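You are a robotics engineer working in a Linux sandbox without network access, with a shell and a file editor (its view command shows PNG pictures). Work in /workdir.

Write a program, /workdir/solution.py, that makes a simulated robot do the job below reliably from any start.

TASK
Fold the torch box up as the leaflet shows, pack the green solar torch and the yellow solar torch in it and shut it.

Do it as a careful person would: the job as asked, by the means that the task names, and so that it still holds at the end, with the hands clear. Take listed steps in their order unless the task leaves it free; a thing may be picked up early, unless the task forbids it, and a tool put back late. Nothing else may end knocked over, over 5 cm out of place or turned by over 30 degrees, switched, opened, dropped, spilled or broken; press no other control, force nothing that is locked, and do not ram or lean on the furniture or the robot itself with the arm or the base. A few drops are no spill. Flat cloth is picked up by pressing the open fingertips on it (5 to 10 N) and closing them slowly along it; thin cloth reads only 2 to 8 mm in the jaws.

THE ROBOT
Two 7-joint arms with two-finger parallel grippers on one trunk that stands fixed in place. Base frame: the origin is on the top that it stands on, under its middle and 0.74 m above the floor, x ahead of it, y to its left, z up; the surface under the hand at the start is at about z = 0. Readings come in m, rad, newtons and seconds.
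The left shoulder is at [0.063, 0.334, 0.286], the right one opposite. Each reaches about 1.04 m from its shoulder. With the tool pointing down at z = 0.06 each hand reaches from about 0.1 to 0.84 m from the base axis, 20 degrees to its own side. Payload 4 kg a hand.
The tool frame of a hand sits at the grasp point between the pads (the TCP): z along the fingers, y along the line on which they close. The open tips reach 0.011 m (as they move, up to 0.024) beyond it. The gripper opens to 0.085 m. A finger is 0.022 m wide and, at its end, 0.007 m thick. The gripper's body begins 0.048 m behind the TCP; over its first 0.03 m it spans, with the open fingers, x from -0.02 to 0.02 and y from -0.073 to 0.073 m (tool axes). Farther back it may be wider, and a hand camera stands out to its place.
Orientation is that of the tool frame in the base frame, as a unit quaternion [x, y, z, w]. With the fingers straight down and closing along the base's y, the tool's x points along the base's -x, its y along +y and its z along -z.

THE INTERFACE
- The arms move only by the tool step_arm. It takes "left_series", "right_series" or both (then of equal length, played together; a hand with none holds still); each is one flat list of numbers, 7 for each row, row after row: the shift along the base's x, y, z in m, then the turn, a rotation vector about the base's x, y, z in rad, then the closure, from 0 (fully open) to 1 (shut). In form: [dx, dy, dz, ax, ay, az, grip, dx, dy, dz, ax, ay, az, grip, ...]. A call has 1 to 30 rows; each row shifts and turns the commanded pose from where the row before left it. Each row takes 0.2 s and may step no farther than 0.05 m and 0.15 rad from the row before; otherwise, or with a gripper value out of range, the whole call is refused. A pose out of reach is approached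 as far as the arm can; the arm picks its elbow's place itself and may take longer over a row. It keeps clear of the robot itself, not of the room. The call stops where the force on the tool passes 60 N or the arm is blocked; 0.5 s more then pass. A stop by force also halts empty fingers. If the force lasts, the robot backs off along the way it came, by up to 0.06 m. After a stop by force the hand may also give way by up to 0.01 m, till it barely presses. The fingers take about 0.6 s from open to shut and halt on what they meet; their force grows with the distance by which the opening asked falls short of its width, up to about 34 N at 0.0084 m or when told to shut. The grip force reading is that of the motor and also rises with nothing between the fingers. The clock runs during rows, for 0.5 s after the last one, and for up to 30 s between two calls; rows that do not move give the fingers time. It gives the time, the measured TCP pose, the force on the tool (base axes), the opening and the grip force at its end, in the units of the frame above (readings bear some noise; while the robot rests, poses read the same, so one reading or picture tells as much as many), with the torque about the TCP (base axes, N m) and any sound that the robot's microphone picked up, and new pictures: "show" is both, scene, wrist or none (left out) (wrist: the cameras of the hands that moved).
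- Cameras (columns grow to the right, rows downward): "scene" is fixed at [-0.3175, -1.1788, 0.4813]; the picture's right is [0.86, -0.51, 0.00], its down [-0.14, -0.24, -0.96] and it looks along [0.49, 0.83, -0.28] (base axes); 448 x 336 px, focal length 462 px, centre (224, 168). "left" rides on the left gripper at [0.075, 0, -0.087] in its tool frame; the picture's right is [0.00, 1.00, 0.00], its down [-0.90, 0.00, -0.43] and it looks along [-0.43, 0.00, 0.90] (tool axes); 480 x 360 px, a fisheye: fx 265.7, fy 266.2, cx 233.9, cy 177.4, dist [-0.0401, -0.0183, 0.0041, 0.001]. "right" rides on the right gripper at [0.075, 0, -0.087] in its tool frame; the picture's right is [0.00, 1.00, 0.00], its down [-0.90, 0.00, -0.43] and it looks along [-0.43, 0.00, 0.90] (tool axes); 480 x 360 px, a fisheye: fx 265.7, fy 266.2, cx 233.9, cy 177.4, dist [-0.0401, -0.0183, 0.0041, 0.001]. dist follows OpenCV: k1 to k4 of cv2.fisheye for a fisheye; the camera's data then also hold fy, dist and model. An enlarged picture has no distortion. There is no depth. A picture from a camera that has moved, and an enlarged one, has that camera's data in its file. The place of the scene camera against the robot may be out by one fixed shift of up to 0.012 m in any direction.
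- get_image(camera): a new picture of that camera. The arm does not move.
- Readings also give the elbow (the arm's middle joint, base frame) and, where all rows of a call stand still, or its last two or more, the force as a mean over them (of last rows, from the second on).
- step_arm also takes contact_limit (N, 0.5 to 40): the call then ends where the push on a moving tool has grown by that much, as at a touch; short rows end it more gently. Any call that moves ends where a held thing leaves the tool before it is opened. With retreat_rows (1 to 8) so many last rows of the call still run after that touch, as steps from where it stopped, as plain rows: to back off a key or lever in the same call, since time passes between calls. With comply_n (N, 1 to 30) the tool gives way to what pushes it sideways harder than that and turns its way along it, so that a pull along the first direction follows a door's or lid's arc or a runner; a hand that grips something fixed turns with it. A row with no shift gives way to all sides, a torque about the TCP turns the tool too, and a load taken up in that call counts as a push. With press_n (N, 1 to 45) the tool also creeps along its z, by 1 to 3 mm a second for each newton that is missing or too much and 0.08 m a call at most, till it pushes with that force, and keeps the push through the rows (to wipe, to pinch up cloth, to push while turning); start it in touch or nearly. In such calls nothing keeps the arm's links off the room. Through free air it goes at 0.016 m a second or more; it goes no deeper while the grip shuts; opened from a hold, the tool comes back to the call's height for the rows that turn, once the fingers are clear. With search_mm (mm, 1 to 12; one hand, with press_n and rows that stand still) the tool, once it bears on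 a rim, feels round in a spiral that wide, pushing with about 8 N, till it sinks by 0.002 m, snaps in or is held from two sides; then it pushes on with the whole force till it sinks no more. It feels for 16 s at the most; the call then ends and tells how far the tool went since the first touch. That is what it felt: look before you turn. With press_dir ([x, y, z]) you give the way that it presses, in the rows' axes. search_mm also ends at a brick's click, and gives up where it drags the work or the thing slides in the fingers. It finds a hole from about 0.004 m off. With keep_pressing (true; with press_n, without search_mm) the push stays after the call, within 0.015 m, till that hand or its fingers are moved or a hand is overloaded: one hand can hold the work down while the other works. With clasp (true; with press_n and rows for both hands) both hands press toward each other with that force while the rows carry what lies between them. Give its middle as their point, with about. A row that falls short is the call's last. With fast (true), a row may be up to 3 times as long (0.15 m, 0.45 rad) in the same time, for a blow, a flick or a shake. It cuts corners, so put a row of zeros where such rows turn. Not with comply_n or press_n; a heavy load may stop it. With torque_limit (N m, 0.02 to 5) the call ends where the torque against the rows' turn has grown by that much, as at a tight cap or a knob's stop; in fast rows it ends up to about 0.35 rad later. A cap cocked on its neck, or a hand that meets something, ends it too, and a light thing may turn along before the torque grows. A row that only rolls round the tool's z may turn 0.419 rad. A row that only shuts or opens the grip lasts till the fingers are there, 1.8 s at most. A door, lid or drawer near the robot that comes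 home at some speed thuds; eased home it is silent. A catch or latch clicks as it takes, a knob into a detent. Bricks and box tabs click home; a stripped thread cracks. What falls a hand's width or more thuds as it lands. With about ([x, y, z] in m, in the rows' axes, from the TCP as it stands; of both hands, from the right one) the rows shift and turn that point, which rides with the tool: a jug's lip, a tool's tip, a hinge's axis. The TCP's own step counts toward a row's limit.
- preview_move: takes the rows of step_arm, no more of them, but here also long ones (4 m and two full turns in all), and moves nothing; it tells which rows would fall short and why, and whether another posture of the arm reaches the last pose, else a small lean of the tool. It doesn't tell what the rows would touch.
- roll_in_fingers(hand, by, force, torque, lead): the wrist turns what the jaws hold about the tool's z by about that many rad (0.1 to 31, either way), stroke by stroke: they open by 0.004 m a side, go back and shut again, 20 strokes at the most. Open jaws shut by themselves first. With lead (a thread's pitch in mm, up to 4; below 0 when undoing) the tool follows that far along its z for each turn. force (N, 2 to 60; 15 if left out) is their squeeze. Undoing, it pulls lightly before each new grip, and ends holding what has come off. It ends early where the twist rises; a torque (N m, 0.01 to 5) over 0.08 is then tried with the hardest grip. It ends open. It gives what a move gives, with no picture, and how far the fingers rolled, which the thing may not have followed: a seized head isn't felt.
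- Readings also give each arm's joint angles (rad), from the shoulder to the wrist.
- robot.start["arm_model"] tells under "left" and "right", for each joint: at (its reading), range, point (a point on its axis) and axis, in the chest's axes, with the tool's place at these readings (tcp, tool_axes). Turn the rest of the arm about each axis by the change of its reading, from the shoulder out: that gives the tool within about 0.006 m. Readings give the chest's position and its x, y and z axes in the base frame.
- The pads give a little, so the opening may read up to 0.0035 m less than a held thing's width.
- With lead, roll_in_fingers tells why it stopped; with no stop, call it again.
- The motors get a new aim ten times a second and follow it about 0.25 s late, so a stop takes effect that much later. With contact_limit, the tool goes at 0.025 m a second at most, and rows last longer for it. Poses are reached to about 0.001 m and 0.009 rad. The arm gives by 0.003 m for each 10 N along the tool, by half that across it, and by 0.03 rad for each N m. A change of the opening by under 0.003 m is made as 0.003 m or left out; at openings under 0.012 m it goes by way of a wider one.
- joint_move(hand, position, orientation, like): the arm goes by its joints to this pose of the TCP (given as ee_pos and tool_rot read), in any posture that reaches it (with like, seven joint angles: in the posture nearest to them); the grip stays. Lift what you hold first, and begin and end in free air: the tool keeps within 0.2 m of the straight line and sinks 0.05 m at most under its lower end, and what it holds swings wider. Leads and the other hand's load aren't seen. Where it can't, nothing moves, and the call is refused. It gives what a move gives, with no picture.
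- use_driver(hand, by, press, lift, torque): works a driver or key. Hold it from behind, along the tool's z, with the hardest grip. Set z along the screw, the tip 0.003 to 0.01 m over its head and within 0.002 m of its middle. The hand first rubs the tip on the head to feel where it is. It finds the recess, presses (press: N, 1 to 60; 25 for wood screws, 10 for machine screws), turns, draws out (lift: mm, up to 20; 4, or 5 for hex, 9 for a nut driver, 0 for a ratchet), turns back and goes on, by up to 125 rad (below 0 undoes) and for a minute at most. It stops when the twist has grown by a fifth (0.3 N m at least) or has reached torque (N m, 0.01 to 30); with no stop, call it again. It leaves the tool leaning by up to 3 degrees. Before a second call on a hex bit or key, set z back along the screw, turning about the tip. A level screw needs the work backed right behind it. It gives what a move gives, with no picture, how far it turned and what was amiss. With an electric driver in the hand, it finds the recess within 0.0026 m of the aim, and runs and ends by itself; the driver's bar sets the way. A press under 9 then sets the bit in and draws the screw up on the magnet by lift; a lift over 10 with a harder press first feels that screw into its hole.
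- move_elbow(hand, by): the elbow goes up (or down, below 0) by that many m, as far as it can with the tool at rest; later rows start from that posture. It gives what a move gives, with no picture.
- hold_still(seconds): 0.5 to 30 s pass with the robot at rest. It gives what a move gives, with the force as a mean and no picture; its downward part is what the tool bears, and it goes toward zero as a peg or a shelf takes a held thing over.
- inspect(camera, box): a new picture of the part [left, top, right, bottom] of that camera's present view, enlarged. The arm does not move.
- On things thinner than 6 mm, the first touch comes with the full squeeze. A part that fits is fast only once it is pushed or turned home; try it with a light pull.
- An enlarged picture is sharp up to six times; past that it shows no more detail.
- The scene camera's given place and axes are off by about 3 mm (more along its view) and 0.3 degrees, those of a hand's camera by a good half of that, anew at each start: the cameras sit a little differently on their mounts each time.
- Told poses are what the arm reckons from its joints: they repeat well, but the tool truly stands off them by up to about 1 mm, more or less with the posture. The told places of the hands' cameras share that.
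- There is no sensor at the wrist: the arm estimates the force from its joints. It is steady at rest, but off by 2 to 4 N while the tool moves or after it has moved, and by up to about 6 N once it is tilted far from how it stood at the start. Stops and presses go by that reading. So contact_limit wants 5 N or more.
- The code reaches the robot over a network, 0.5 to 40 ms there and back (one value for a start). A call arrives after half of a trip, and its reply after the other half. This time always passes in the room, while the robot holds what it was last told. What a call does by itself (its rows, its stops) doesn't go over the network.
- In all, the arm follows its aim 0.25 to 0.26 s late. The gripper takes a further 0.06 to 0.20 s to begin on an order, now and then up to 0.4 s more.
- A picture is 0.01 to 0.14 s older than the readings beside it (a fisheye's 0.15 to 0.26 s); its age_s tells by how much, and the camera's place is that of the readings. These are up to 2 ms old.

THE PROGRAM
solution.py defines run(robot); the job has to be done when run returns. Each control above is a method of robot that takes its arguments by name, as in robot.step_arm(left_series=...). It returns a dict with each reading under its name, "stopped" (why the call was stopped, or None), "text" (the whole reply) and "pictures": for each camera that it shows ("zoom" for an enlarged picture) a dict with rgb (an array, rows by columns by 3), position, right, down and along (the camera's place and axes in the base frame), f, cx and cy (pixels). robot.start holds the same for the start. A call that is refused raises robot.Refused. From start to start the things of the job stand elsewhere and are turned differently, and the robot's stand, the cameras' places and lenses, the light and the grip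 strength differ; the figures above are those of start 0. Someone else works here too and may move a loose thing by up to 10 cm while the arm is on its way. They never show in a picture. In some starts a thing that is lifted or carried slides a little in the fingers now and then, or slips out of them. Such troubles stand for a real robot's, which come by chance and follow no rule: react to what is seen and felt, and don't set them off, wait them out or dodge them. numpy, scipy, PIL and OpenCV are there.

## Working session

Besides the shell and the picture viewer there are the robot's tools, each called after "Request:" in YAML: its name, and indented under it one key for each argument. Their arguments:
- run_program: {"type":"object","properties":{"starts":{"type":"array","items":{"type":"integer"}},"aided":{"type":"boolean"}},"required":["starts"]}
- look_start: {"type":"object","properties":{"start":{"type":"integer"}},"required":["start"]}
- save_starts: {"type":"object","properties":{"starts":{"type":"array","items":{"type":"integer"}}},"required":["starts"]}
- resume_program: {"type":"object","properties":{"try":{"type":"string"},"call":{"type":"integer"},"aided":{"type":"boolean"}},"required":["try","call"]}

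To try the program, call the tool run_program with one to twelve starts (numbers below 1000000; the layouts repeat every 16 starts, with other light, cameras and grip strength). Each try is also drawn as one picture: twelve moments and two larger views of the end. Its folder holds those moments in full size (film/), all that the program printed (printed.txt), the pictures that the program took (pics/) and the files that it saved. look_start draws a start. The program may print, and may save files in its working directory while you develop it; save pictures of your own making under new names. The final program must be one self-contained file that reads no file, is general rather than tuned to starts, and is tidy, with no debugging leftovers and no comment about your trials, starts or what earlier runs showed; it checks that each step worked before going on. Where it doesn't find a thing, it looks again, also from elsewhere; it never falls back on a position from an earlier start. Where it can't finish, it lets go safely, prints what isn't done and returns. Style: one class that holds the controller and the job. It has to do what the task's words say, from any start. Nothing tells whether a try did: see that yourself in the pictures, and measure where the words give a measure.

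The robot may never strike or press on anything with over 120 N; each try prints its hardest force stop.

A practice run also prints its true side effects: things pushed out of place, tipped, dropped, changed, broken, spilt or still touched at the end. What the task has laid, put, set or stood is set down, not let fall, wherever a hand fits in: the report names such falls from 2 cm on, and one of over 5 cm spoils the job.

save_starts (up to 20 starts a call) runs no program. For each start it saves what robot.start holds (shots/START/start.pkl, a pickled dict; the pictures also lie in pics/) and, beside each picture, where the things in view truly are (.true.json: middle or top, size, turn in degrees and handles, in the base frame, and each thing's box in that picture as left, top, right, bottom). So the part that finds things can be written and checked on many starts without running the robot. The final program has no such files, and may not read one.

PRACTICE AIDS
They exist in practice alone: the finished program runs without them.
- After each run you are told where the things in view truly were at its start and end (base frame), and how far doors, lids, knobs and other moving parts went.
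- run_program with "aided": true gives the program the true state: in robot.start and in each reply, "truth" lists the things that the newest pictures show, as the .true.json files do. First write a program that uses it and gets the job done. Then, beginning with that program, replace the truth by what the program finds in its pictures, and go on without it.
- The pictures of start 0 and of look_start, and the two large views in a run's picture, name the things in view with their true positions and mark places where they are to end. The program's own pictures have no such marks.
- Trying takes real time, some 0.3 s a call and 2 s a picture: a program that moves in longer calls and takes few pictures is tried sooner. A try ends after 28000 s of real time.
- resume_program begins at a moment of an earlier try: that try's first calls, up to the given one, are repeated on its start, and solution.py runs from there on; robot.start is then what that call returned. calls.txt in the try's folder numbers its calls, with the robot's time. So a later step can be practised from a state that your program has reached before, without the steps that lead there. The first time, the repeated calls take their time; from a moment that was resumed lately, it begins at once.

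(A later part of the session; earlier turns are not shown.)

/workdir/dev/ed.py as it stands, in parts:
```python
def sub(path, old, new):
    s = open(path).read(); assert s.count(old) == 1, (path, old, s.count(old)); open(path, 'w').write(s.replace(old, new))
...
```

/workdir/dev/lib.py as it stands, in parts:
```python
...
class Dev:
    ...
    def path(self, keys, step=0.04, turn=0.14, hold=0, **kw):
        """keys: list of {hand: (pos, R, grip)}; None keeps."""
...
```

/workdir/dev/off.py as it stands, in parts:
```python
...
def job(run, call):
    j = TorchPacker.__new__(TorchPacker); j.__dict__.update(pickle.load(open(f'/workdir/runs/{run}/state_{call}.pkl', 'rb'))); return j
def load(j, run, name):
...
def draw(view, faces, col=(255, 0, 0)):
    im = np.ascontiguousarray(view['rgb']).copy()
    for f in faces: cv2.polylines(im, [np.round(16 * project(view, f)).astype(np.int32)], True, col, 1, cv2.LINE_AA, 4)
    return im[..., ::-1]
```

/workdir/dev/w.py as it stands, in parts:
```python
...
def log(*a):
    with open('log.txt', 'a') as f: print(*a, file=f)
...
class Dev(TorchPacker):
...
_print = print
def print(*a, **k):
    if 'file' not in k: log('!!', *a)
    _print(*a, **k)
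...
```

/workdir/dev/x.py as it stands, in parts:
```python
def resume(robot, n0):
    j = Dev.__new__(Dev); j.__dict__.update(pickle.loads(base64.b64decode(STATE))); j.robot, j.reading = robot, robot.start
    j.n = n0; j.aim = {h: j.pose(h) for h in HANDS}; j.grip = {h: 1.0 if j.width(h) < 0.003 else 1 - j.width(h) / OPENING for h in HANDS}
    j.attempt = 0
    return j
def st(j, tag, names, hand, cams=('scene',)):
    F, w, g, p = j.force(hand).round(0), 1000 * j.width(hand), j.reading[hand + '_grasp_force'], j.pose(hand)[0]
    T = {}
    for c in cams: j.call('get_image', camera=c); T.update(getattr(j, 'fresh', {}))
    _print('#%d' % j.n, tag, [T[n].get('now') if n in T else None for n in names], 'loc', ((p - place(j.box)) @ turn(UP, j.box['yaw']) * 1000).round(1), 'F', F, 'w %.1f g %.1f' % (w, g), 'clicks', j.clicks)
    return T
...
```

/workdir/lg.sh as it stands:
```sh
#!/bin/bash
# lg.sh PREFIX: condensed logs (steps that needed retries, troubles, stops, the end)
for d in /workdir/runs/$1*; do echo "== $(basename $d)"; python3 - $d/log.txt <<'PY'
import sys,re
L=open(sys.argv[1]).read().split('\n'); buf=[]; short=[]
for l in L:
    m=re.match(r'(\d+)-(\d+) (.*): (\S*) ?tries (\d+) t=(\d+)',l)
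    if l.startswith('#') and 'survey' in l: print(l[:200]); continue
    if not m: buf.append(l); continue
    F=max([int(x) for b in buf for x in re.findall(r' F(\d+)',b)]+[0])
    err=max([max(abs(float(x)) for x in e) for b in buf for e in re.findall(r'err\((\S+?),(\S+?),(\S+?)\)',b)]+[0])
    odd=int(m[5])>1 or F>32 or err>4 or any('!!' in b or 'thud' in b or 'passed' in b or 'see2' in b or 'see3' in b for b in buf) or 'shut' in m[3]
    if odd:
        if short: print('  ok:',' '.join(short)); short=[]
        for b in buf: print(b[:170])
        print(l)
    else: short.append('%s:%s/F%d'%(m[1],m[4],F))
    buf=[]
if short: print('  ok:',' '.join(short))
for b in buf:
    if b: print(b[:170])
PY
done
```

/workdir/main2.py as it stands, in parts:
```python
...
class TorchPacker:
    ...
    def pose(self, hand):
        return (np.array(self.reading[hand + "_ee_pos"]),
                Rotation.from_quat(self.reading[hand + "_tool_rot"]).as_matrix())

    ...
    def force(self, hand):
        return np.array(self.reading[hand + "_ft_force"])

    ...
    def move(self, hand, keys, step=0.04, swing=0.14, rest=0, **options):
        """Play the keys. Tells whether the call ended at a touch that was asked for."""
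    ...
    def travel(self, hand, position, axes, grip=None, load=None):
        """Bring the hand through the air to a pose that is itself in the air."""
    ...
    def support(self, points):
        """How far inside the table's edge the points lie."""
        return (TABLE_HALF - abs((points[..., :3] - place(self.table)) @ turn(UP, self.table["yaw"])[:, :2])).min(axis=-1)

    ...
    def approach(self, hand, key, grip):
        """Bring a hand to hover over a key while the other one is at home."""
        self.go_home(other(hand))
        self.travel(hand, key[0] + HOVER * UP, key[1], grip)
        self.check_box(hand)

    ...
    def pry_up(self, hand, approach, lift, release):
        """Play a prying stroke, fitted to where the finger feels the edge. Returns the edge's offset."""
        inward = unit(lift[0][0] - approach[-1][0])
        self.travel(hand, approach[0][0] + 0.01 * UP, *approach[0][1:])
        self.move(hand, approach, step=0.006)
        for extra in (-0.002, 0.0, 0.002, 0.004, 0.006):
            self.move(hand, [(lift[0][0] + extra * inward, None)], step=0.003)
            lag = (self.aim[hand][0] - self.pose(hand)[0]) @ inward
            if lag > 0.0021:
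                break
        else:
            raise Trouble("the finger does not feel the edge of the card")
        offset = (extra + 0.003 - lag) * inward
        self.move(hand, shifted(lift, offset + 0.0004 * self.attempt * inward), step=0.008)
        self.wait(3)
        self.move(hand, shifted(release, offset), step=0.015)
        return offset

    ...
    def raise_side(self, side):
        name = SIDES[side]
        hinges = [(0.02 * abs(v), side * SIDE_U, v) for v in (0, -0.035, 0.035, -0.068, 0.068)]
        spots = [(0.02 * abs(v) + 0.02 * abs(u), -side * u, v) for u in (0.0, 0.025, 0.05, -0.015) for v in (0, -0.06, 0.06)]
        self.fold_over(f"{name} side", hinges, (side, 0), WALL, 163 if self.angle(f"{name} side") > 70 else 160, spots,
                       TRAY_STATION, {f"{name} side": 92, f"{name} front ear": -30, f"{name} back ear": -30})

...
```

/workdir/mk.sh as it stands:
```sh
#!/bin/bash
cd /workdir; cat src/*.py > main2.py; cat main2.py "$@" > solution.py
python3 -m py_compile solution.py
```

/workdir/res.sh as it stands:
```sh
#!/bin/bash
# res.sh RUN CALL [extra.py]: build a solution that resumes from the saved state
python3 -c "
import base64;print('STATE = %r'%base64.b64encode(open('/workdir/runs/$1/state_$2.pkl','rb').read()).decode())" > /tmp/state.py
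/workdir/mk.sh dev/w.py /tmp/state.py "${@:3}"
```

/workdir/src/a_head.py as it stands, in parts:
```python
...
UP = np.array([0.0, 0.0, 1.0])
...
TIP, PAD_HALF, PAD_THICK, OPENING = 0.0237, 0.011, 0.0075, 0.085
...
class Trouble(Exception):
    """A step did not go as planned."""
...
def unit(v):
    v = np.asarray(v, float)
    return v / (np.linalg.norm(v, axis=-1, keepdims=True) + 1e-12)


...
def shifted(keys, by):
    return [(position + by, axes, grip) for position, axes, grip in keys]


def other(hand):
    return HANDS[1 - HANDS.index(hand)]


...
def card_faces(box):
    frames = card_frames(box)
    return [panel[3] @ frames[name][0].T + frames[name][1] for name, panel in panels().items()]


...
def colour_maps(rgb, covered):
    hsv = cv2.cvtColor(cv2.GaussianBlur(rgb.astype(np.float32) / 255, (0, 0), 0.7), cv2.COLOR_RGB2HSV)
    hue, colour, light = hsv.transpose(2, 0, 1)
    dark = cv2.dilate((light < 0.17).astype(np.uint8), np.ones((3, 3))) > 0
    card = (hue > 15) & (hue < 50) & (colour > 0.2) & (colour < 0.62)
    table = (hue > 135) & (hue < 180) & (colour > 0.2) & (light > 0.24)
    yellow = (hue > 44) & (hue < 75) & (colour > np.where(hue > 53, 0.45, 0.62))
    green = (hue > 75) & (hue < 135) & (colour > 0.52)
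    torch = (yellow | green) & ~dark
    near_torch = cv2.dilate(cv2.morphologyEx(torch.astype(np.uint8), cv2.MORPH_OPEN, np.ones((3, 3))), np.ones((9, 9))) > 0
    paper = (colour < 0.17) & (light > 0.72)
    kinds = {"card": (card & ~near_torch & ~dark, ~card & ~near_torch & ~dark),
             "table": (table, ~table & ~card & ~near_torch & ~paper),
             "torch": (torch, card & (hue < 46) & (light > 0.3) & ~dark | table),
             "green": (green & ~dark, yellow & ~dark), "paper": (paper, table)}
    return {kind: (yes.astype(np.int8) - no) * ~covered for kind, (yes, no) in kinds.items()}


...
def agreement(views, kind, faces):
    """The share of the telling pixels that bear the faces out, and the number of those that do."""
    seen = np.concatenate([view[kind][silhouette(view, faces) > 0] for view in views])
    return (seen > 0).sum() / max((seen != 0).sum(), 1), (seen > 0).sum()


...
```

Request:
run_program:
  starts: [18,19,21,22]
  aided: true

```text
start 18: the program ran to its end; ended at 1283 s after 507 calls; force stops 0; side effects: none; picture: runs/054_start18/film.png
truly, at the start (base frame, m): torch box middle [0.216, -0.157, 0.001], turned -179.0 degrees; green solar torch middle [0.159, -0.535, 0.024], turned 75.0 degrees; torch box inside top [0.216, -0.158, 0.002], turned -179.0 degrees; yellow solar torch middle [0.179, 0.191, 0.024], turned 73.0 degrees; torch box left front ear middle [0.351, -0.046, 0.001], turned to -0.0 degrees (shut 90.0, open 0.0); solar lid middle [0.117, -0.9, 0.005], turned 90.0 degrees; torch box left side middle [0.352, -0.155, 0.001], turned to -0.0 degrees (shut 90.0, open 0.0); torch box front wall middle [0.214, -0.042, 0.001], turned to -0.0 degrees (shut 90.0, open 0.0);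 torch box wall top middle [0.214, -0.007, 0.001], turned to -0.0 degrees (shut 90.0, open 0.0); torch box inner wall middle [0.213, 0.028, 0.001], turned to -0.0 degrees (shut 90.0, open 0.0); mirror cone middle [-0.013, -0.9, 0.009], turned 90.0 degrees; torch box left back ear middle [0.354, -0.264, 0.001], turned to 0.0 degrees (shut 90.0, open 0.0); torch box lid flap middle [0.221, -0.491, 0.001], turned to -0.0 degrees (shut 90.0, open 0.0); lantern globe middle [-0.013, -1.02, 0.03], turned 90.0 degrees; torch box back wall middle [0.217, -0.272, 0.001], turned to -0.0 degrees (shut 90.0, open 0.0); torch box right front ear middle [0.078, -0.05, 0.001], turned to -0.0 degrees (shut 90.0, open 0.0)
truly, at the end (base frame, m): solar lid middle [0.117, -0.9, 0.005], turned 90.0 degrees; torch box wall top middle [0.246, 0.227, 0.067], turned to 86.4 degrees (shut 90.0, open 0.0); torch box front wall middle [0.246, 0.229, 0.034], turned to 89.6 degrees (shut 90.0, open 0.0); torch box inner wall middle [0.246, 0.224, 0.035], turned to 93.0 degrees (shut 90.0, open 0.0); torch box lid flap middle [0.246, 0.22, 0.037], turned to 87.7 degrees (shut 90.0, open 0.0)
truly, parts that move: torch box left front ear turns from 90 (shut) to 0 (open) degrees: -0 at the start, -59.5 to 150.5 on the way, 89.6 at the end; torch box left side turns from 90 (shut) to 0 (open) degrees: -0 at the start, -0 to 158.1 on the way, 89.8 at the end; torch box front wall turns from 90 (shut) to 0 (open) degrees: -0 at the start, -0.1 to 90.4 on the way, 89.6 at the end; torch box wall top turns from 90 (shut) to 0 (open) degrees: -0 at the start, -0 to 100.2 on the way, 86.4 at the end; torch box inner wall turns from 90 (shut) to 0 (open) degrees: -0 at the start, -0.2 to 106.1 on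 the way, 93 at the end; torch box left back ear turns from 90 (shut) to 0 (open) degrees: 0 at the start, -59.4 to 150.7 on the way, 89.5 at the end; torch box lid flap turns from 90 (shut) to 0 (open) degrees: -0 at the start, -0 to 96 on the way, 87.7 at the end; torch box back wall turns from 90 (shut) to 0 (open) degrees: -0 at the start, -0.6 to 90.4 on the way, 88.2 at the end
The box is folded, packed and shut.

start 19: the program ran to its end; ended at 1277 s after 516 calls; force stops 0; side effects: none; picture: runs/054_start19/film.png
truly, at the start (base frame, m): torch box middle [0.167, -0.128, 0.001], turned 5.0 degrees; green solar torch middle [0.233, 0.312, 0.024], turned -80.0 degrees; torch box inside top [0.167, -0.127, 0.002], turned 5.0 degrees; yellow solar torch middle [0.245, -0.356, 0.024], turned -75.0 degrees; box leaflet middle [0.494, -0.157, 0.133], turned -97.0 degrees; torch box right back ear middle [0.295, -0.008, 0.001], turned to 0.0 degrees (shut 90.0, open 0.0); torch box right side middle [0.304, -0.117, 0.001], turned to -0.0 degrees (shut 90.0, open 0.0); torch box right front ear middle [0.312, -0.226, 0.001], turned to -0.0 degrees (shut 90.0, open 0.0); torch box right lid wing middle [0.275, 0.112, 0.001], turned to 0.0 degrees (shut 90.0, open 0.0); torch box inner wall middle [0.182, -0.313, 0.001], turned to -0.0 degrees (shut 90.0, open 0.0)
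truly, at the end (base frame, m): torch box middle [0.246, -0.146, 0.001], turned 0.0 degrees; green solar torch middle [0.243, -0.164, 0.026], turned -90.0 degrees; torch box inside top [0.246, -0.145, 0.002], turned 0.0 degrees; yellow solar torch middle [0.241, -0.102, 0.026], turned 91.0 degrees; mirror cone middle [0.313, 0.7, 0.009], turned -90.0 degrees; solar lid middle [0.183, 0.7, 0.005], turned -90.0 degrees; lantern globe middle [0.313, 0.82, 0.03], turned -90.0 degrees; lantern foot middle [0.263, 0.96, 0.02], turned -90.0 degrees; torch box wall top middle [0.246, -0.226, 0.067], turned to 86.5 degrees (shut 90.0, open 0.0); torch box front wall middle [0.246, -0.228, 0.034], turned to 89.6 degrees (shut 90.0, open 0.0); torch box inner wall middle [0.246, -0.223, 0.035], turned to 92.9 degrees (shut 90.0, open 0.0); torch box lid flap middle [0.246, -0.22, 0.035], turned to 87.0 degrees (shut 90.0, open 0.0)
truly, parts that move: torch box right back ear turns from 90 (shut) to 0 (open) degrees: 0 at the start, -50.7 to 150.3 on the way, 89.5 at the end; torch box right side turns from 90 (shut) to 0 (open) degrees: -0 at the start, -0 to 155.8 on the way, 89.9 at the end; torch box right front ear turns from 90 (shut) to 0 (open) degrees: -0 at the start, -50.8 to 150.5 on the way, 89.6 at the end; torch box right lid wing turns from 90 (shut) to 0 (open) degrees: 0 at the start, 0 to 157.6 on the way, 90.4 at the end; torch box inner wall turns from 90 (shut) to 0 (open) degrees: -0 at the start, -0.1 to 107.2 on the way, 92.9 at the end; torch box wall top turns from 90 (shut) to 0 (open) degrees: -0 at the start, -0.4 to 100.6 on the way, 86.5 at the end; torch box back wall turns from 90 (shut) to 0 (open) degrees: -0 at the start, -0.6 to 90.4 on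 the way, 88.2 at the end; torch box lid turns from 90 (shut) to 0 (open) degrees: 0 at the start, -1.5 to 93 on the way, 93 at the end
The box is folded, packed and shut.

start 21: the program ran to its end; ended at 1270 s after 493 calls; force stops 0; side effects: none; picture: runs/054_start21/film.png
truly, at the start (base frame, m): torch box middle [0.208, -0.145, 0.001], turned 168.0 degrees; green solar torch middle [0.121, -0.576, 0.024], turned 119.0 degrees; torch box inside top [0.208, -0.147, 0.002], turned 168.0 degrees; yellow solar torch middle [0.183, 0.189, 0.024], turned 119.0 degrees; solar lid middle [0.117, -0.9, 0.005], turned 90.0 degrees; mirror cone middle [-0.013, -0.9, 0.009], turned 90.0 degrees; torch box left front ear middle [0.364, -0.068, 0.001], turned to -0.0 degrees (shut 90.0, open 0.0); lantern globe middle [-0.013, -1.02, 0.03], turned 90.0 degrees; torch box left side middle [0.341, -0.175, 0.001], turned to -0.0 degrees (shut 90.0, open 0.0); torch box inner wall middle [0.248, 0.036, 0.001], turned to -0.0 degrees (shut 90.0, open 0.0); torch box wall top middle [0.24, 0.002, 0.001], turned to -0.0 degrees (shut 90.0, open 0.0); torch box front wall middle [0.233, -0.033, 0.001], turned to -0.0 degrees (shut 90.0, open 0.0)
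truly, at the end (base frame, m): solar lid middle [0.117, -0.9, 0.005], turned 90.0 degrees; torch box wall top middle [0.245, 0.227, 0.067], turned to 86.9 degrees (shut 90.0, open 0.0); torch box front wall middle [0.245, 0.229, 0.034], turned to 89.6 degrees (shut 90.0, open 0.0); torch box inner wall middle [0.245, 0.224, 0.035], turned to 92.4 degrees (shut 90.0, open 0.0); torch box lid flap middle [0.245, 0.22, 0.036], turned to 87.4 degrees (shut 90.0, open 0.0)
truly, parts that move: torch box left front ear turns from 90 (shut) to 0 (open) degrees: -0 at the start, -59 to 149.2 on the way, 89.6 at the end; torch box left side turns from 90 (shut) to 0 (open) degrees: -0 at the start, -0 to 157.9 on the way, 89.4 at the end; torch box inner wall turns from 90 (shut) to 0 (open) degrees: -0 at the start, -0.1 to 105.9 on the way, 92.4 at the end; torch box wall top turns from 90 (shut) to 0 (open) degrees: -0 at the start, -0.4 to 100.6 on the way, 86.9 at the end; torch box front wall turns from 90 (shut) to 0 (open) degrees: -0 at the start, -0 to 90.4 on the way, 89.6 at the end; torch box left lid wing turns from 90 (shut) to 0 (open) degrees: 0 at the start, 0 to 158.3 on the way, 89.5 at the end; torch box lid flap turns from 90 (shut) to 0 (open) degrees: -0 at the start, -0 to 96.4 on the way, 87.4 at the end; torch box lid turns from 90 (shut) to 0 (open) degrees: 0 at the start, -1.8 to 92.6 on the way, 92.6 at the end
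The box is folded, packed and shut.

start 22: the program ran to its end; ended at 1851 s after 730 calls; force stops 0; side effects: none; picture: runs/054_start22/film.png
truly, at the start (base frame, m): torch box middle [0.193, -0.043, 0.001], turned 166.0 degrees; green solar torch middle [0.208, -0.566, 0.024], turned 75.0 degrees; torch box inside top [0.193, -0.044, 0.002], turned 166.0 degrees; yellow solar torch middle [0.068, 0.202, 0.024], turned 99.0 degrees; torch box left front ear middle [0.352, 0.03, 0.001], turned to -0.0 degrees (shut 90.0, open 0.0); torch box left side middle [0.325, -0.076, 0.001], turned to -0.0 degrees (shut 90.0, open 0.0); torch box front wall middle [0.221, 0.069, 0.001], turned to -0.0 degrees (shut 90.0, open 0.0); torch box wall top middle [0.23, 0.103, 0.001], turned to -0.0 degrees (shut 90.0, open 0.0); torch box left back ear middle [0.298, -0.182, 0.001], turned to 0.0 degrees (shut 90.0, open 0.0); torch box inner wall middle [0.238, 0.137, 0.001], turned to -0.0 degrees (shut 90.0, open 0.0); solar lid middle [0.117, -0.9, 0.005], turned 90.0 degrees; torch box back wall middle [0.165, -0.154, 0.001], turned to -0.0 degrees (shut 90.0, open 0.0); mirror cone middle [-0.013, -0.9, 0.009], turned 90.0 degrees; torch box right front ear middle [0.088, 0.097, 0.001], turned to -0.0 degrees (shut 90.0, open 0.0); torch box left lid wing middle [0.258, -0.297, 0.001], turned to 0.0 degrees (shut 90.0, open 0.0); torch box right side middle [0.06, -0.009, 0.001], turned to -0.0 degrees (shut 90.0, open 0.0)
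truly, at the end (base frame, m): solar lid middle [0.117, -0.9, 0.005], turned 90.0 degrees; torch box wall top middle [0.244, 0.226, 0.067], turned to 83.8 degrees (shut 90.0, open 0.0); torch box front wall middle [0.244, 0.228, 0.034], turned to 89.6 degrees (shut 90.0, open 0.0); torch box inner wall middle [0.244, 0.223, 0.035], turned to 95.5 degrees (shut 90.0, open 0.0); torch box lid flap middle [0.244, 0.22, 0.036], turned to 87.6 degrees (shut 90.0, open 0.0)
truly, parts that move: torch box left front ear turns from 90 (shut) to 0 (open) degrees: -0 at the start, -55.5 to 148.8 on the way, 89.6 at the end; torch box left side turns from 90 (shut) to 0 (open) degrees: -0 at the start, -0 to 157 on the way, 89.5 at the end; torch box front wall turns from 90 (shut) to 0 (open) degrees: -0 at the start, -0 to 90.4 on the way, 89.6 at the end; torch box wall top turns from 90 (shut) to 0 (open) degrees: -0 at the start, -1.6 to 100.3 on the way, 83.8 at the end; torch box left back ear turns from 90 (shut) to 0 (open) degrees: 0 at the start, -55.5 to 147.9 on the way, 89.5 at the end; torch box inner wall turns from 90 (shut) to 0 (open) degrees: -0 at the start, -1.5 to 107.7 on the way, 95.5 at the end; torch box back wall turns from 90 (shut) to 0 (open) degrees: -0 at the start, -0.6 to 90.4 on the way, 88.2 at the end; torch box right front ear turns from 90 (shut) to 0 (open) degrees: -0 at the start, -58.6 to 150.1 on the way, 89.6 at the end
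While trying to shut the lid: the box does not look as it should.
While trying to shut the lid: the box does not look as it should.
While trying to shut the lid: the box does not look as it should.
While trying to shut the lid: the box does not look as it should.
The box is folded, packed and shut.
```

```bash
cd /workdir; ./lg.sh 054
```

```text
== 054_start18
#37 survey (0.216,-0.157,-179.4) err(0.1,-0.2,-0.4) tilt 0 table [ 0.012 -0.152  0.   ] torches [array([  0.159,  -0.537, 165.   ]), array([  0.181,   0.195, 163.5  ])] leaflet [-0.08  -0.368 -0.094  
  ok: 37:r30/F17 90:l30/F18 159:r30/F3 178:l28/F2 199:l30/F3 214:r15/F4 234:l24/F23
   [276] pin 9N lean 0
  #295 see1 (0.270,-0.060,-175.7) err(3.4,0.6,-0.7) tilt 0 ag 0.994 F11
   [301] pin 10N lean 0
  #321 see1 (0.269,-0.061,-175.1) err(3.7,-0.7,-0.1) tilt 0 flap=55/54 ag 0.994 F11
269-321 crease the flap: r30 tries 2 t=792
  ok: 321:r30/F9 352:l28/F21 404:r20/F21 439:/F3 460:/F2
  #506 see1 (0.250,0.146,-180.1) err(2.9,-0.3,-1.1) tilt 0 fw=87/90 bw=91/88 lid=92/92 flap=88/88 rbe=87/90 ag 0.952 F3
479-506 shut the lid: l21 tries 1 t=1278
!! The box is folded, packed and shut.
== 054_start19
#39 survey (0.165,-0.127,4.3) err(-1.6,1.2,-0.7) tilt 0 table [ 0.293 -0.05   0.   ] torches [array([ 0.231,  0.312, 12.   ]), array([ 0.242, -0.355, 13.5  ])] leaflet [ 0.426  0.062  0.367 -0.353]
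  #45 grasp right w=41.4 [ 0.223 -0.363  0.029] local err [-8.6  0.7  0. ]
  #55 see1 (0.166,-0.128,4.3) err(-1.2,0.2,-0.7) tilt 0 ag 0.983 F3
   [66] pin 11N lean 25
  #87 see1 (0.166,-0.128,4.5) err(-1.4,0.3,-0.5) tilt 0 ag 0.983 F11
  #122 see1 (0.164,-0.128,5.2) err(-1.9,0.7,0.2) tilt 0 rs=91/92 rfe=-28/-26 rbe=-26/-26 ag 0.983 F16
39-122 raise the right side: r30 tries 2 t=298
  ok: 122:r30/F17 185:l30/F3 204:r18/F3 239:r30/F3 254:l20/F3 287:r24/F25 321:l30/F11 344:l28/F12 369:r30/F16 415:l19/F22 450:/F3 468:/F5
  #514 see1 (0.244,-0.145,0.1) err(-2.0,1.4,0.1) tilt 0 bw=90/88 lid=92/93 flap=88/87 rs=91/90 rbe=87/90 lbe=87/90 ag 0.950 F2
490-514 shut the lid: r22 tries 1 t=1268
!! The box is folded, packed and shut.
== 054_start21
#37 survey (0.210,-0.145,167.6) err(1.6,-0.3,-0.4) tilt 0 table [ 0.015 -0.158  0.   ] torches [array([   0.123,   -0.576, -150.   ]), array([   0.186,    0.191, -151.5  ])] leaflet [-0.099 -0.32  -0.
  ok: 37:r30/F17 87:l22/F21 112:r30/F3 143:l30/F3 163:l30/F3 207:r27/F3 226:l25/F25
   [272] pin 10N lean 0
  #290 see1 (0.278,-0.058,-177.3) err(1.8,-0.7,-0.3) tilt 0 ag 0.993 F12
  #314 see1 (0.276,-0.057,-176.6) err(2.1,-1.0,0.4) tilt 0 flap=55/54 ag 0.993 F14
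266-314 crease the flap: r30 tries 2 t=804
  ok: 314:r30/F13 340:l28/F20 384:r19/F20 417:/F4 439:/F5
  #491 see1 (0.245,0.148,179.7) err(0.8,0.5,-0.3) tilt 0 bw=87/88 lid=88/93 flap=88/87 rbe=87/90 lbe=87/90 ag 0.977 F4
460-491 shut the lid: l24 tries 1 t=1261
!! The box is folded, packed and shut.
== 054_start22
#37 survey (0.194,-0.043,165.7) err(1.3,-0.4,-0.3) tilt 0 table [ 0.015 -0.152  0.   ] torches [array([  0.21 ,  -0.568, 165.   ]), array([   0.068,    0.204, -171.   ])] leaflet [-0.069 -0.366 -0.112
  #44 grasp right w=41.9 [0.084 0.206 0.029] local err [-2.2 -1.6  0. ]
  #56 see1 (0.195,-0.044,165.7) err(1.7,-0.7,-0.3) tilt 0 ag 0.984 F5
  #87 see1 (0.195,-0.043,165.7) err(1.6,-0.3,-0.3) tilt 0 ls=3/1 ag 0.984 F17
  #113 see1 (0.195,-0.044,165.6) err(1.8,-0.9,-0.4) tilt 0 ag 0.984 F17
  #145 see1 (0.195,-0.044,165.6) err(1.9,-1.0,-0.4) tilt 0 ag 0.985 F17
  #180 see1 (0.195,-0.044,165.5) err(1.8,-0.3,-0.5) tilt 0 ag 0.983 F18
  #214 see1 (0.195,-0.044,165.5) err(1.9,-0.4,-0.5) tilt 0 ag 0.984 F18
  #247 see1 (0.195,-0.045,165.4) err(2.0,-1.2,0.4) tilt 0 ls=92/92 lfe=-30/-29 lbe=-28/-29 ag 0.981 F18
37-247 raise the left side: r30 tries 6 t=620
  ok: 247:l30/F20 298:r30/F4 318:l30/F4 339:l30/F3 355:r15/F3
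  #414 see1 (0.277,-0.058,-176.1) err(1.9,-0.7,-0.1) tilt 0 lfe=87/88 ag 0.983 F18
   [446] heard: click, click
  #455 see1 (0.278,-0.056,-176.1) err(2.7,0.8,-0.1) tilt 0 fw=90/90 wt=90/87 iw=90/92 rfe=87/90 lfe=87/90 ag 0.992 F22
375-455 roll the front wall into its slots: l22 tries 2 t=1125
  ok: 455:r30/F14 482:r30/F15 511:l29/F16 560:r19/F21 597:/F3 617:/F3
!! While trying to shut the lid: the box does not look as it should.
!! While trying to shut the lid: the box does not look as it should.
!! While trying to shut the lid: the box does not look as it should.
!! While trying to shut the lid: the box does not look as it should.
  #726 see3 (0.246,0.146,-179.8) err(0.6,0.5,0.2) tilt 0 bw=88/88 lid=88/92 flap=88/88 rbe=87/90 lw=88/90 lbe=87/90 ag 0.921 F3
637-726 shut the lid: l21 tries 5 t=1838
!! The box is folded, packed and shut.
```

```bash
cd /workdir; ls runs/054_start22/pics | tail -22 | tr '\n' ' '; ls runs/054_start22; cat mont.py
```

```text
742_left.json 742_left.png 745_left.json 745_left.png 752_left.json 752_left.png 756_left.json 756_left.png 761_left.json 761_left.png 768_left.json 768_left.png 772_left.json 772_left.png 777_left.json 777_left.png 782_left.json 782_left.png 785_left.json 785_left.png 788_left.json 788_left.png calls.txt
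film
film.png
log.txt
pics
printed.txt
solution.py
state_247.pkl
state_298.pkl
state_318.pkl
state_339.pkl
state_355.pkl
state_37.pkl
state_375.pkl
state_455.pkl
state_482.pkl
state_511.pkl
state_560.pkl
state_597.pkl
state_617.pkl
state_637.pkl
import sys, cv2, numpy as np
# usage: mont.py out cols scale files...
out=sys.argv[1]; cols=int(sys.argv[2]); sc=float(sys.argv[3]); fs=sys.argv[4:]
ims=[]
for f in fs:
    im=cv2.imread(f); im=cv2.resize(im,(int(480*sc),int(360*sc)),interpolation=cv2.INTER_CUBIC if sc>1 else cv2.INTER_AREA)
    cv2.putText(im,f.split('/')[-1][:-4],(4,14),0,0.45,(0,0,255),1)
    ims.append(im)
while len(ims)%cols: ims.append(np.zeros_like(ims[0]))
cv2.imwrite(out,np.vstack([np.hstack(ims[i:i+cols]) for i in range(0,len(ims),cols)]))
```

View /workdir/runs/054_start22/film.png

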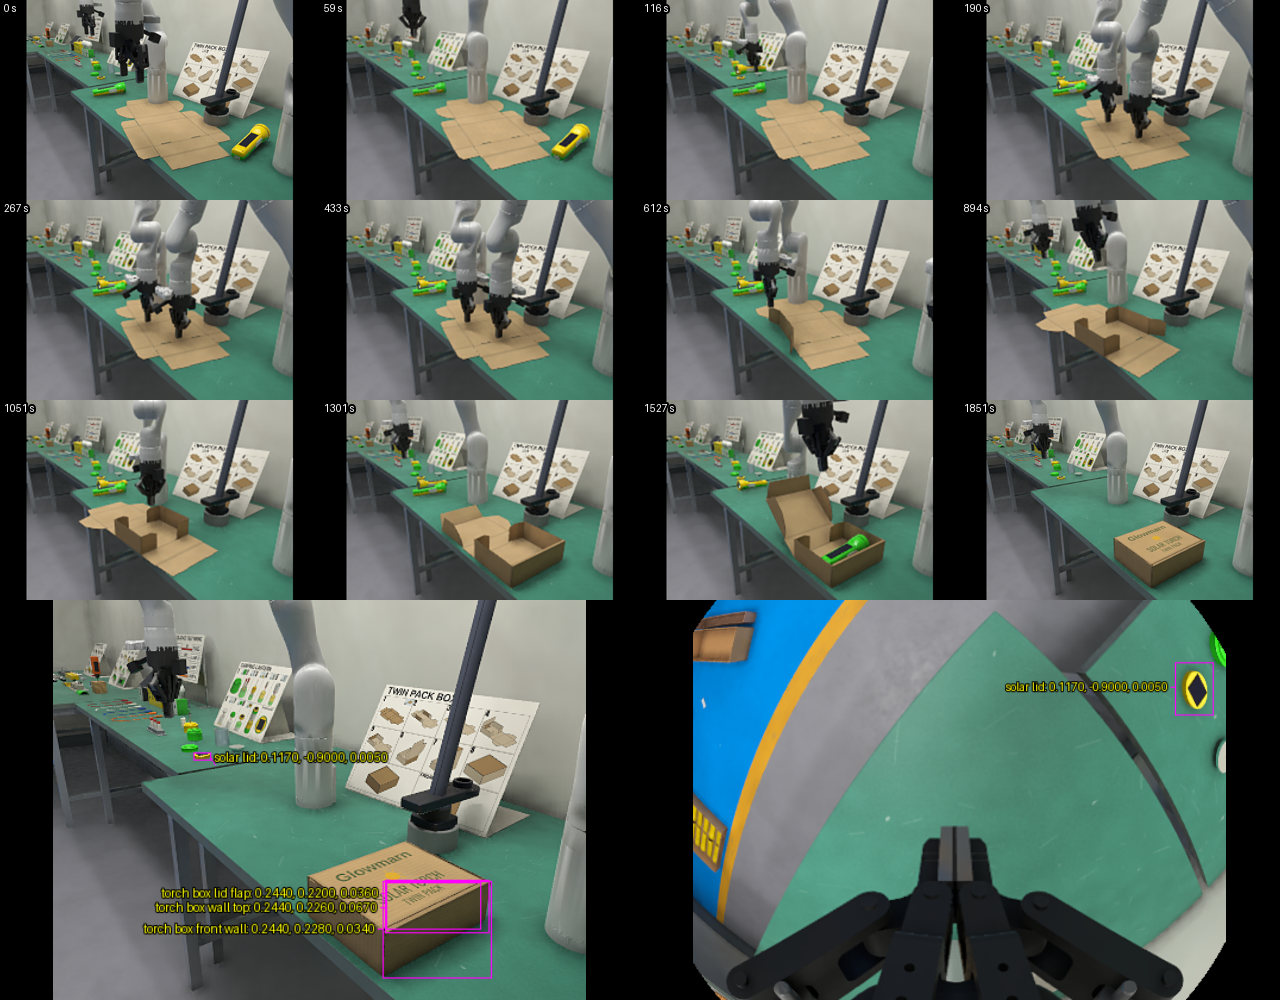

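```bash
cd /workdir; sed -n 66,125p runs/054_start22/calls.txt | cut -c1-200
```

```text
66 159.1 s step_arm
67 160.2 s step_arm
68 160.9 s step_arm
69 164.2 s step_arm
70 168.3 s step_arm
71 169.2 s step_arm
72 170.4 s step_arm
73 172.7 s step_arm
74 176.3 s hold_still
75 177.8 s step_arm
76 182.8 s step_arm
77 190.3 s hold_still
78 192.8 s step_arm
79 193.6 s step_arm
80 194.7 s step_arm
81 202.4 s step_arm
82 205.0 s step_arm
83 205.8 s move_elbow
84 206.9 s joint_move
85 212.3 s step_arm
86 213.2 s step_arm
87 213.3 s get_image
88 220.7 s step_arm
89 222.2 s step_arm
90 226.9 s step_arm
91 229.2 s step_arm
92 230.0 s move_elbow
93 231.0 s step_arm
94 231.0 s get_image
95 234.2 s step_arm
96 235.4 s step_arm
97 236.1 s step_arm
98 240.0 s step_arm
99 244.8 s step_arm
100 245.8 s step_arm
101 246.9 s step_arm
102 249.3 s step_arm
103 252.8 s hold_still
104 254.5 s step_arm
105 259.5 s step_arm
106 267.0 s hold_still
107 269.6 s step_arm
108 270.3 s step_arm
109 271.4 s step_arm
110 276.3 s step_arm
111 281.6 s step_arm
112 282.6 s step_arm
113 282.6 s get_image
114 290.4 s step_arm
115 291.9 s step_arm
116 298.7 s step_arm
117 300.8 s step_arm
118 302.3 s step_arm
119 303.4 s move_elbow
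120 304.4 s step_arm
121 304.4 s get_image
122 309.6 s step_arm
123 310.8 s step_arm
124 311.5 s step_arm
125 318.1 s step_arm
```

```bash
cd /workdir; cat > /tmp/e.py <<'EOF'
def run(robot):
    j = resume(robot, 37)
    names = ['left side']
    def pry_up(hand, approach, lift, release):
        self = j
        inward = unit(lift[0][0] - approach[-1][0])
        def show(tag):
            d = (self.aim[hand][0] - self.pose(hand)[0]) * 1000
            T = st(j, tag + ' lag in %.1f up %.1f' % (d @ inward, d[2]), names, hand)
            b = T.get('torch box')
            if b: _print('      box', np.round(b['centre'], 4), b['yaw'], 'pinF', self.force(other(hand)).round(0))
        self.travel(hand, approach[0][0] + 0.01 * UP, *approach[0][1:])
        self.move(hand, approach, step=0.006); show('approach')
        _print('margin', self.support(lift[0][0] + lift[0][1] @ [0, 0, TIP]), 'cam', lift[0][1][:, 0], 'inward', inward)
        for extra in (-0.002, 0.0, 0.002, 0.004, 0.006):
            self.move(hand, [(lift[0][0] + extra * inward, None)], step=0.003)
            lag = (self.aim[hand][0] - self.pose(hand)[0]) @ inward
            show('extra %.0f' % (extra * 1000))
            if lag > 0.0021: break
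        offset = (extra + 0.003 - lag) * inward
        for k in shifted(lift, offset + 0.0004 * self.attempt * inward):
            self.move(hand, [k], step=0.008); show('lift')
        raise SystemExit
    j.pry_up = pry_up
    try: j.raise_side(j.far)
    except SystemExit: pass
EOF
./res.sh 054_start22 37 dev/x.py /tmp/e.py
```

```text
(no output)
```

Request:
resume_program:
  try: "054_start22"
  call: 37
  aided: true

```text
start 22: the program ran to its end; ended at 163 s after 56 calls; force stops 0; side effects: twin box is still touched; twin box left side is still touched; picture: runs/055_start22/film.png
truly, at the start (base frame, m): torch box middle [0.193, -0.043, 0.001], turned 166.0 degrees; green solar torch middle [0.208, -0.566, 0.024], turned 75.0 degrees; torch box inside top [0.193, -0.044, 0.002], turned 166.0 degrees; yellow solar torch middle [0.068, 0.202, 0.024], turned 99.0 degrees; torch box left front ear middle [0.352, 0.03, 0.001], turned to -0.0 degrees (shut 90.0, open 0.0); torch box left side middle [0.325, -0.076, 0.001], turned to -0.0 degrees (shut 90.0, open 0.0); torch box front wall middle [0.221, 0.069, 0.001], turned to -0.0 degrees (shut 90.0, open 0.0); torch box wall top middle [0.23, 0.103, 0.001], turned to -0.0 degrees (shut 90.0, open 0.0); torch box left back ear middle [0.298, -0.182, 0.001], turned to 0.0 degrees (shut 90.0, open 0.0); torch box inner wall middle [0.238, 0.137, 0.001], turned to -0.0 degrees (shut 90.0, open 0.0); solar lid middle [0.117, -0.9, 0.005], turned 90.0 degrees; torch box back wall middle [0.165, -0.154, 0.001], turned to -0.0 degrees (shut 90.0, open 0.0); mirror cone middle [-0.013, -0.9, 0.009], turned 90.0 degrees; torch box right front ear middle [0.088, 0.097, 0.001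], turned to -0.0 degrees (shut 90.0, open 0.0); torch box left lid wing middle [0.258, -0.297, 0.001], turned to 0.0 degrees (shut 90.0, open 0.0); torch box right side middle [0.06, -0.009, 0.001], turned to -0.0 degrees (shut 90.0, open 0.0)
truly, at the end (base frame, m): torch box middle [0.193, -0.043, 0.001], turned 166.0 degrees; green solar torch middle [0.208, -0.566, 0.024], turned 75.0 degrees; torch box inside top [0.192, -0.044, 0.002], turned 166.0 degrees; yellow solar torch middle [0.143, -0.659, 0.024], turned -91.0 degrees; torch box front wall middle [0.221, 0.069, 0.001], turned to 0.0 degrees (shut 90.0, open 0.0); torch box left back ear middle [0.292, -0.181, 0.02], turned to 0.0 degrees (shut 90.0, open 0.0); torch box left side middle [0.319, -0.075, 0.02], turned to 35.6 degrees (shut 90.0, open 0.0); torch box wall top middle [0.23, 0.103, 0.001], turned to -0.0 degrees (shut 90.0, open 0.0); torch box inner wall middle [0.238, 0.137, 0.001], turned to -0.0 degrees (shut 90.0, open 0.0); torch box left front ear middle [0.346, 0.031, 0.02], turned to 0.0 degrees (shut 90.0, open 0.0); torch box right front ear middle [0.088, 0.097, 0.001], turned to 0.0 degrees (shut 90.0, open 0.0); torch box right side middle [0.06, -0.009, 0.001], turned to 0.0 degrees (shut 90.0, open 0.0); torch box back wall middle [0.164, -0.154, 0.001], turned to 0.0 degrees (shut 90.0, open 0.0); torch box left lid wing middle [0.257, -0.298, 0.001], turned to 0.0 degrees (shut 90.0, open 0.0); torch box right back ear middle [0.033, -0.115, 0.001], turned to 0.0 degrees (shut 90.0, open 0.0); torch box lid middle [0.136, -0.262, 0.001], turned to -0.0 degrees (shut 90.0, open 0.0)
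truly, parts that move: torch box left front ear turns from 90 (shut) to 0 (open) degrees: -0 at the start, -0 to -0 on the way, 0 at the end; torch box left side turns from 90 (shut) to 0 (open) degrees: -0 at the start, -0 to 35.6 on the way, 35.6 at the end; torch box front wall turns from 90 (shut) to 0 (open) degrees: -0 at the start, -0 to -0 on the way, 0 at the end; torch box wall top turns from 90 (shut) to 0 (open) degrees: -0 at the start, -0 to -0 on the way, -0 at the end; torch box left back ear turns from 90 (shut) to 0 (open) degrees: 0 at the start, 0 to 0 on the way, 0 at the end; torch box inner wall turns from 90 (shut) to 0 (open) degrees: -0 at the start, -0 to -0 on the way, -0 at the end; torch box back wall turns from 90 (shut) to 0 (open) degrees: -0 at the start, -0 to -0 on the way, 0 at the end; torch box right front ear turns from 90 (shut) to 0 (open) degrees: -0 at the start, -0 to -0 on the way, 0 at the end
#69 approach lag in -0.7 up -1.8 [0.0] loc [-188.    67.2   24. ] F [ 1. -0.  6.] w 0.0 g 21.9 clicks 0
      box [ 0.193 -0.043  0.001] 166.0 pinF [-1.  5. 20.]
margin 0.01365538999193755 cam [ 0.969 -0.247  0.   ] inward [-0.969  0.247  0.   ]
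#71 extra -2 lag in 2.1 up -1.9 [0.0] loc [-181.8   67.1   24.1] F [5. 0. 4.] w 0.0 g 21.6 clicks 0
      box [ 0.193 -0.043  0.001] 166.0 pinF [-1.  5. 20.]
#73 extra 0 lag in 1.7 up -1.9 [0.0] loc [-179.4   67.2   24.1] F [ 5. -1.  5.] w 0.0 g 21.6 clicks 0
      box [ 0.193 -0.043  0.001] 166.0 pinF [-1.  5. 20.]
#75 extra 2 lag in 3.3 up -1.9 [0.0] loc [-179.    67.2   24.1] F [ 7. -1.  5.] w 0.0 g 17.0 clicks 0
      box [ 0.193 -0.043  0.001] 166.0 pinF [-1.  5. 20.]
#77 lift lag in 3.0 up -1.9 [0.0] loc [-179.    67.2   24.1] F [ 7. -2.  4.] w 0.0 g 17.0 clicks 0
      box [ 0.193 -0.043  0.001] 166.0 pinF [-1.  5. 20.]
#79 lift lag in 3.1 up -0.1 [3.0] loc [-178.9   67.1   27.5] F [ 8. -1.  0.] w 0.0 g 17.0 clicks 0
      box [ 0.193 -0.043  0.001] 166.0 pinF [-1.  5. 20.]
#81 lift lag in 2.9 up -0.6 [7.9] loc [-178.1   67.1   33.2] F [ 8. -2.  0.] w 0.0 g 16.8 clicks 0
      box [ 0.193 -0.043  0.001] 166.0 pinF [-1.  5. 20.]
#83 lift lag in 3.4 up 0.3 [11.6] loc [-177.5   67.4   37.4] F [ 8. -2. -0.] w 0.0 g 16.9 clicks 0
      box [ 0.193 -0.043  0.001] 166.0 pinF [-1.  5. 20.]
#85 lift lag in 3.4 up -0.4 [16.7] loc [-175.9   67.3   43.1] F [ 8. -2.  0.] w 0.0 g 16.9 clicks 0
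      box [ 0.193 -0.043  0.001] 166.0 pinF [-1.  5. 20.]
#87 lift lag in 3.7 up -0.2 [21.0] loc [-174.3   67.6   47.8] F [ 9. -3.  1.] w 0.0 g 16.9 clicks 0
      box [ 0.193 -0.043  0.001] 166.0 pinF [-1.  5. 20.]
#89 lift lag in 4.1 up -0.3 [25.7] loc [-172.5   67.5   52.6] F [ 9. -4.  2.] w 0.0 g 17.1 clicks 0
      box [ 0.193 -0.043  0.001] 166.0 pinF [-1.  5. 20.]
#91 lift lag in 3.9 up -1.6 [31.1] loc [-169.5   67.4   58.3] F [ 9. -4.  3.] w 0.0 g 17.0 clicks 0
      box [ 0.193 -0.043  0.001] 166.0 pinF [-1.  5. 20.]
#93 lift lag in 3.9 up -1.6 [35.6] loc [-166.6   67.5   62.6] F [ 8. -4.  4.] w 0.0 g 17.3 clicks 0
      box [ 0.193 -0.043  0.001] 166.0 pinF [-1.  5. 20.]
```

```bash
cd /workdir; export OMP_NUM_THREADS=1 OPENBLAS_NUM_THREADS=1; cat > /tmp/v.py <<'EOF'
import sys; sys.path.insert(0,'/workdir/dev')
from off import *
j = job('054_start22', 637)
box = {**j.box, 'x':0.246,'y':0.146,'yaw':-179.8,'back wall':88,'lid':92,'flap':88}
ims=[]
for n in ('782_left','785_left','788_left'):
    v = load(j,'054_start22',n)
    print(n, agreement([v],'card',card_faces(box)))
    m = np.zeros(v['rgb'].shape,np.uint8); m[v['card']>0]=(0,200,0); m[v['card']<0]=(0,0,200)
    ims.append(np.vstack([draw(v,card_faces(box)), draw({**v,'rgb':m[...,::-1]},card_faces(box),(255,255,255))]))
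cv2.imwrite('/workdir/a.png',np.hstack(ims))
EOF
python3 /tmp/v.py
```

```text
782_left (np.float64(0.9140347598579704), np.int64(19564))
785_left (np.float64(0.9147984197248799), np.int64(19219))
788_left (np.float64(0.9131377911911723), np.int64(19364))
```

View /workdir/a.png

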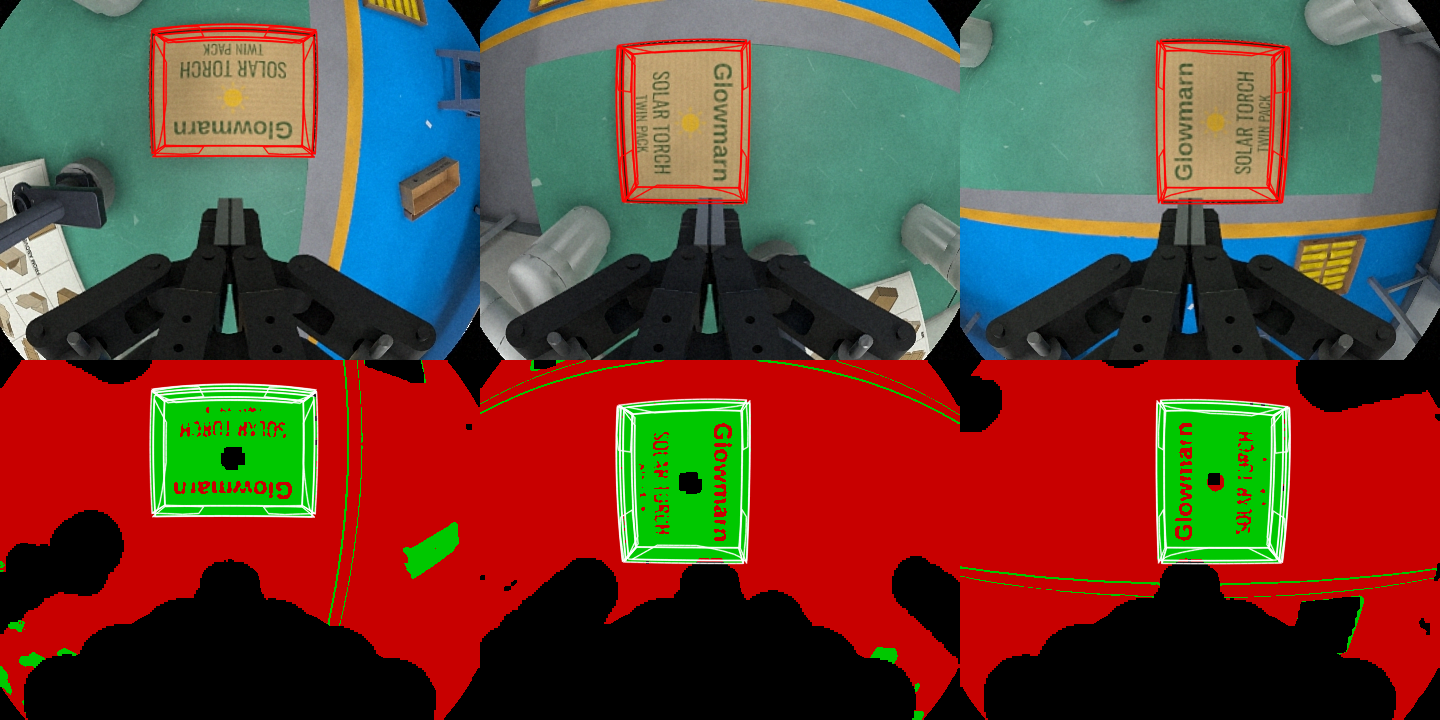

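```bash
cd /workdir; cat dev/ed.py; PYTHONPATH=dev python3 - <<'EOF'
from ed import *
sub(A, '''    paper = (colour < 0.17) & (light > 0.72)
    kinds = {"card": (card & ~near_torch & ~dark, ~card & ~near_torch & ~dark),''', '''    printed_card = cv2.morphologyEx(card.astype(np.uint8), cv2.MORPH_CLOSE, np.ones((7, 7))) > 0
    paper = (colour < 0.17) & (light > 0.72)
    kinds = {"card": (card & ~near_torch & ~dark, ~printed_card & ~near_torch & ~dark),''')
sub(E, '''        for extra in (-0.002, 0.0, 0.002, 0.004, 0.006):
            self.move(hand, [(lift[0][0] + extra * inward, None)], step=0.003)
            lag = (self.aim[hand][0] - self.pose(hand)[0]) @ inward
            if lag > 0.0021:
                break
        else:
            raise Trouble("the finger does not feel the edge of the card")
        offset = (extra + 0.003 - lag) * inward
        self.move(hand, shifted(lift, offset + 0.0004 * self.attempt * inward), step=0.008)
''', '''        reached = -np.inf
        for extra in np.arange(-0.003, 0.0085, 0.0016):
            self.move(hand, [(lift[0][0] + extra * inward, None)], step=0.003)
            before, reached = reached, (self.pose(hand)[0] - lift[0][0]) @ inward
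            if extra - reached > (0.0028 if reached - before < 0.0008 else 0.0042):
                break
        else:
            raise Trouble("the finger does not feel the edge of the card")
        offset = (reached + 0.003) * inward
        self.move(hand, shifted(lift, offset + 0.0003 * self.attempt * inward), step=0.008)
''')
sub(E, '''"""Play a prying stroke, fitted to where the finger feels the edge. Returns the edge's offset."""''', '''"""Play a prying stroke, fitted to where the edge stops the finger. Returns the edge's offset."""''')
EOF
cat >> dev/w.py <<'EOF'
def _pry(self, hand, approach, lift, release):
    move = self.move; inward = unit(lift[0][0] - approach[-1][0]); notes = []
    def m(h, keys, **k):
        r = move(h, keys, **k)
        if k.get('step') in (0.003, 0.008):
            d = (self.aim[h][0] - self.pose(h)[0]) * 1000; notes.append('%.1f' % (d @ inward) + ('/%.1f' % d[2] if not notes else ''))
        return r
    self.move = m
    try: return TorchPacker.pry_up(self, hand, approach, lift, release)
    finally: del self.move; log('   [%d] pry' % self.n, ' '.join(notes))
Dev.pry_up = _pry
EOF
./mk.sh dev/w.py
```

```text
def sub(path, old, new):
    s = open(path).read(); assert s.count(old) == 1, (path, old, s.count(old)); open(path, 'w').write(s.replace(old, new))
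def cut(path, a, b, new=''):
    s = open(path).read(); i = s.index(a); j = s.index(b, i); open(path, 'w').write(s[:i] + new + s[j:])
A, B, C, D, E = (f'/workdir/src/{n}.py' for n in ('a_head', 'b_motion', 'c_look', 'd_plan', 'e_steps'))
```

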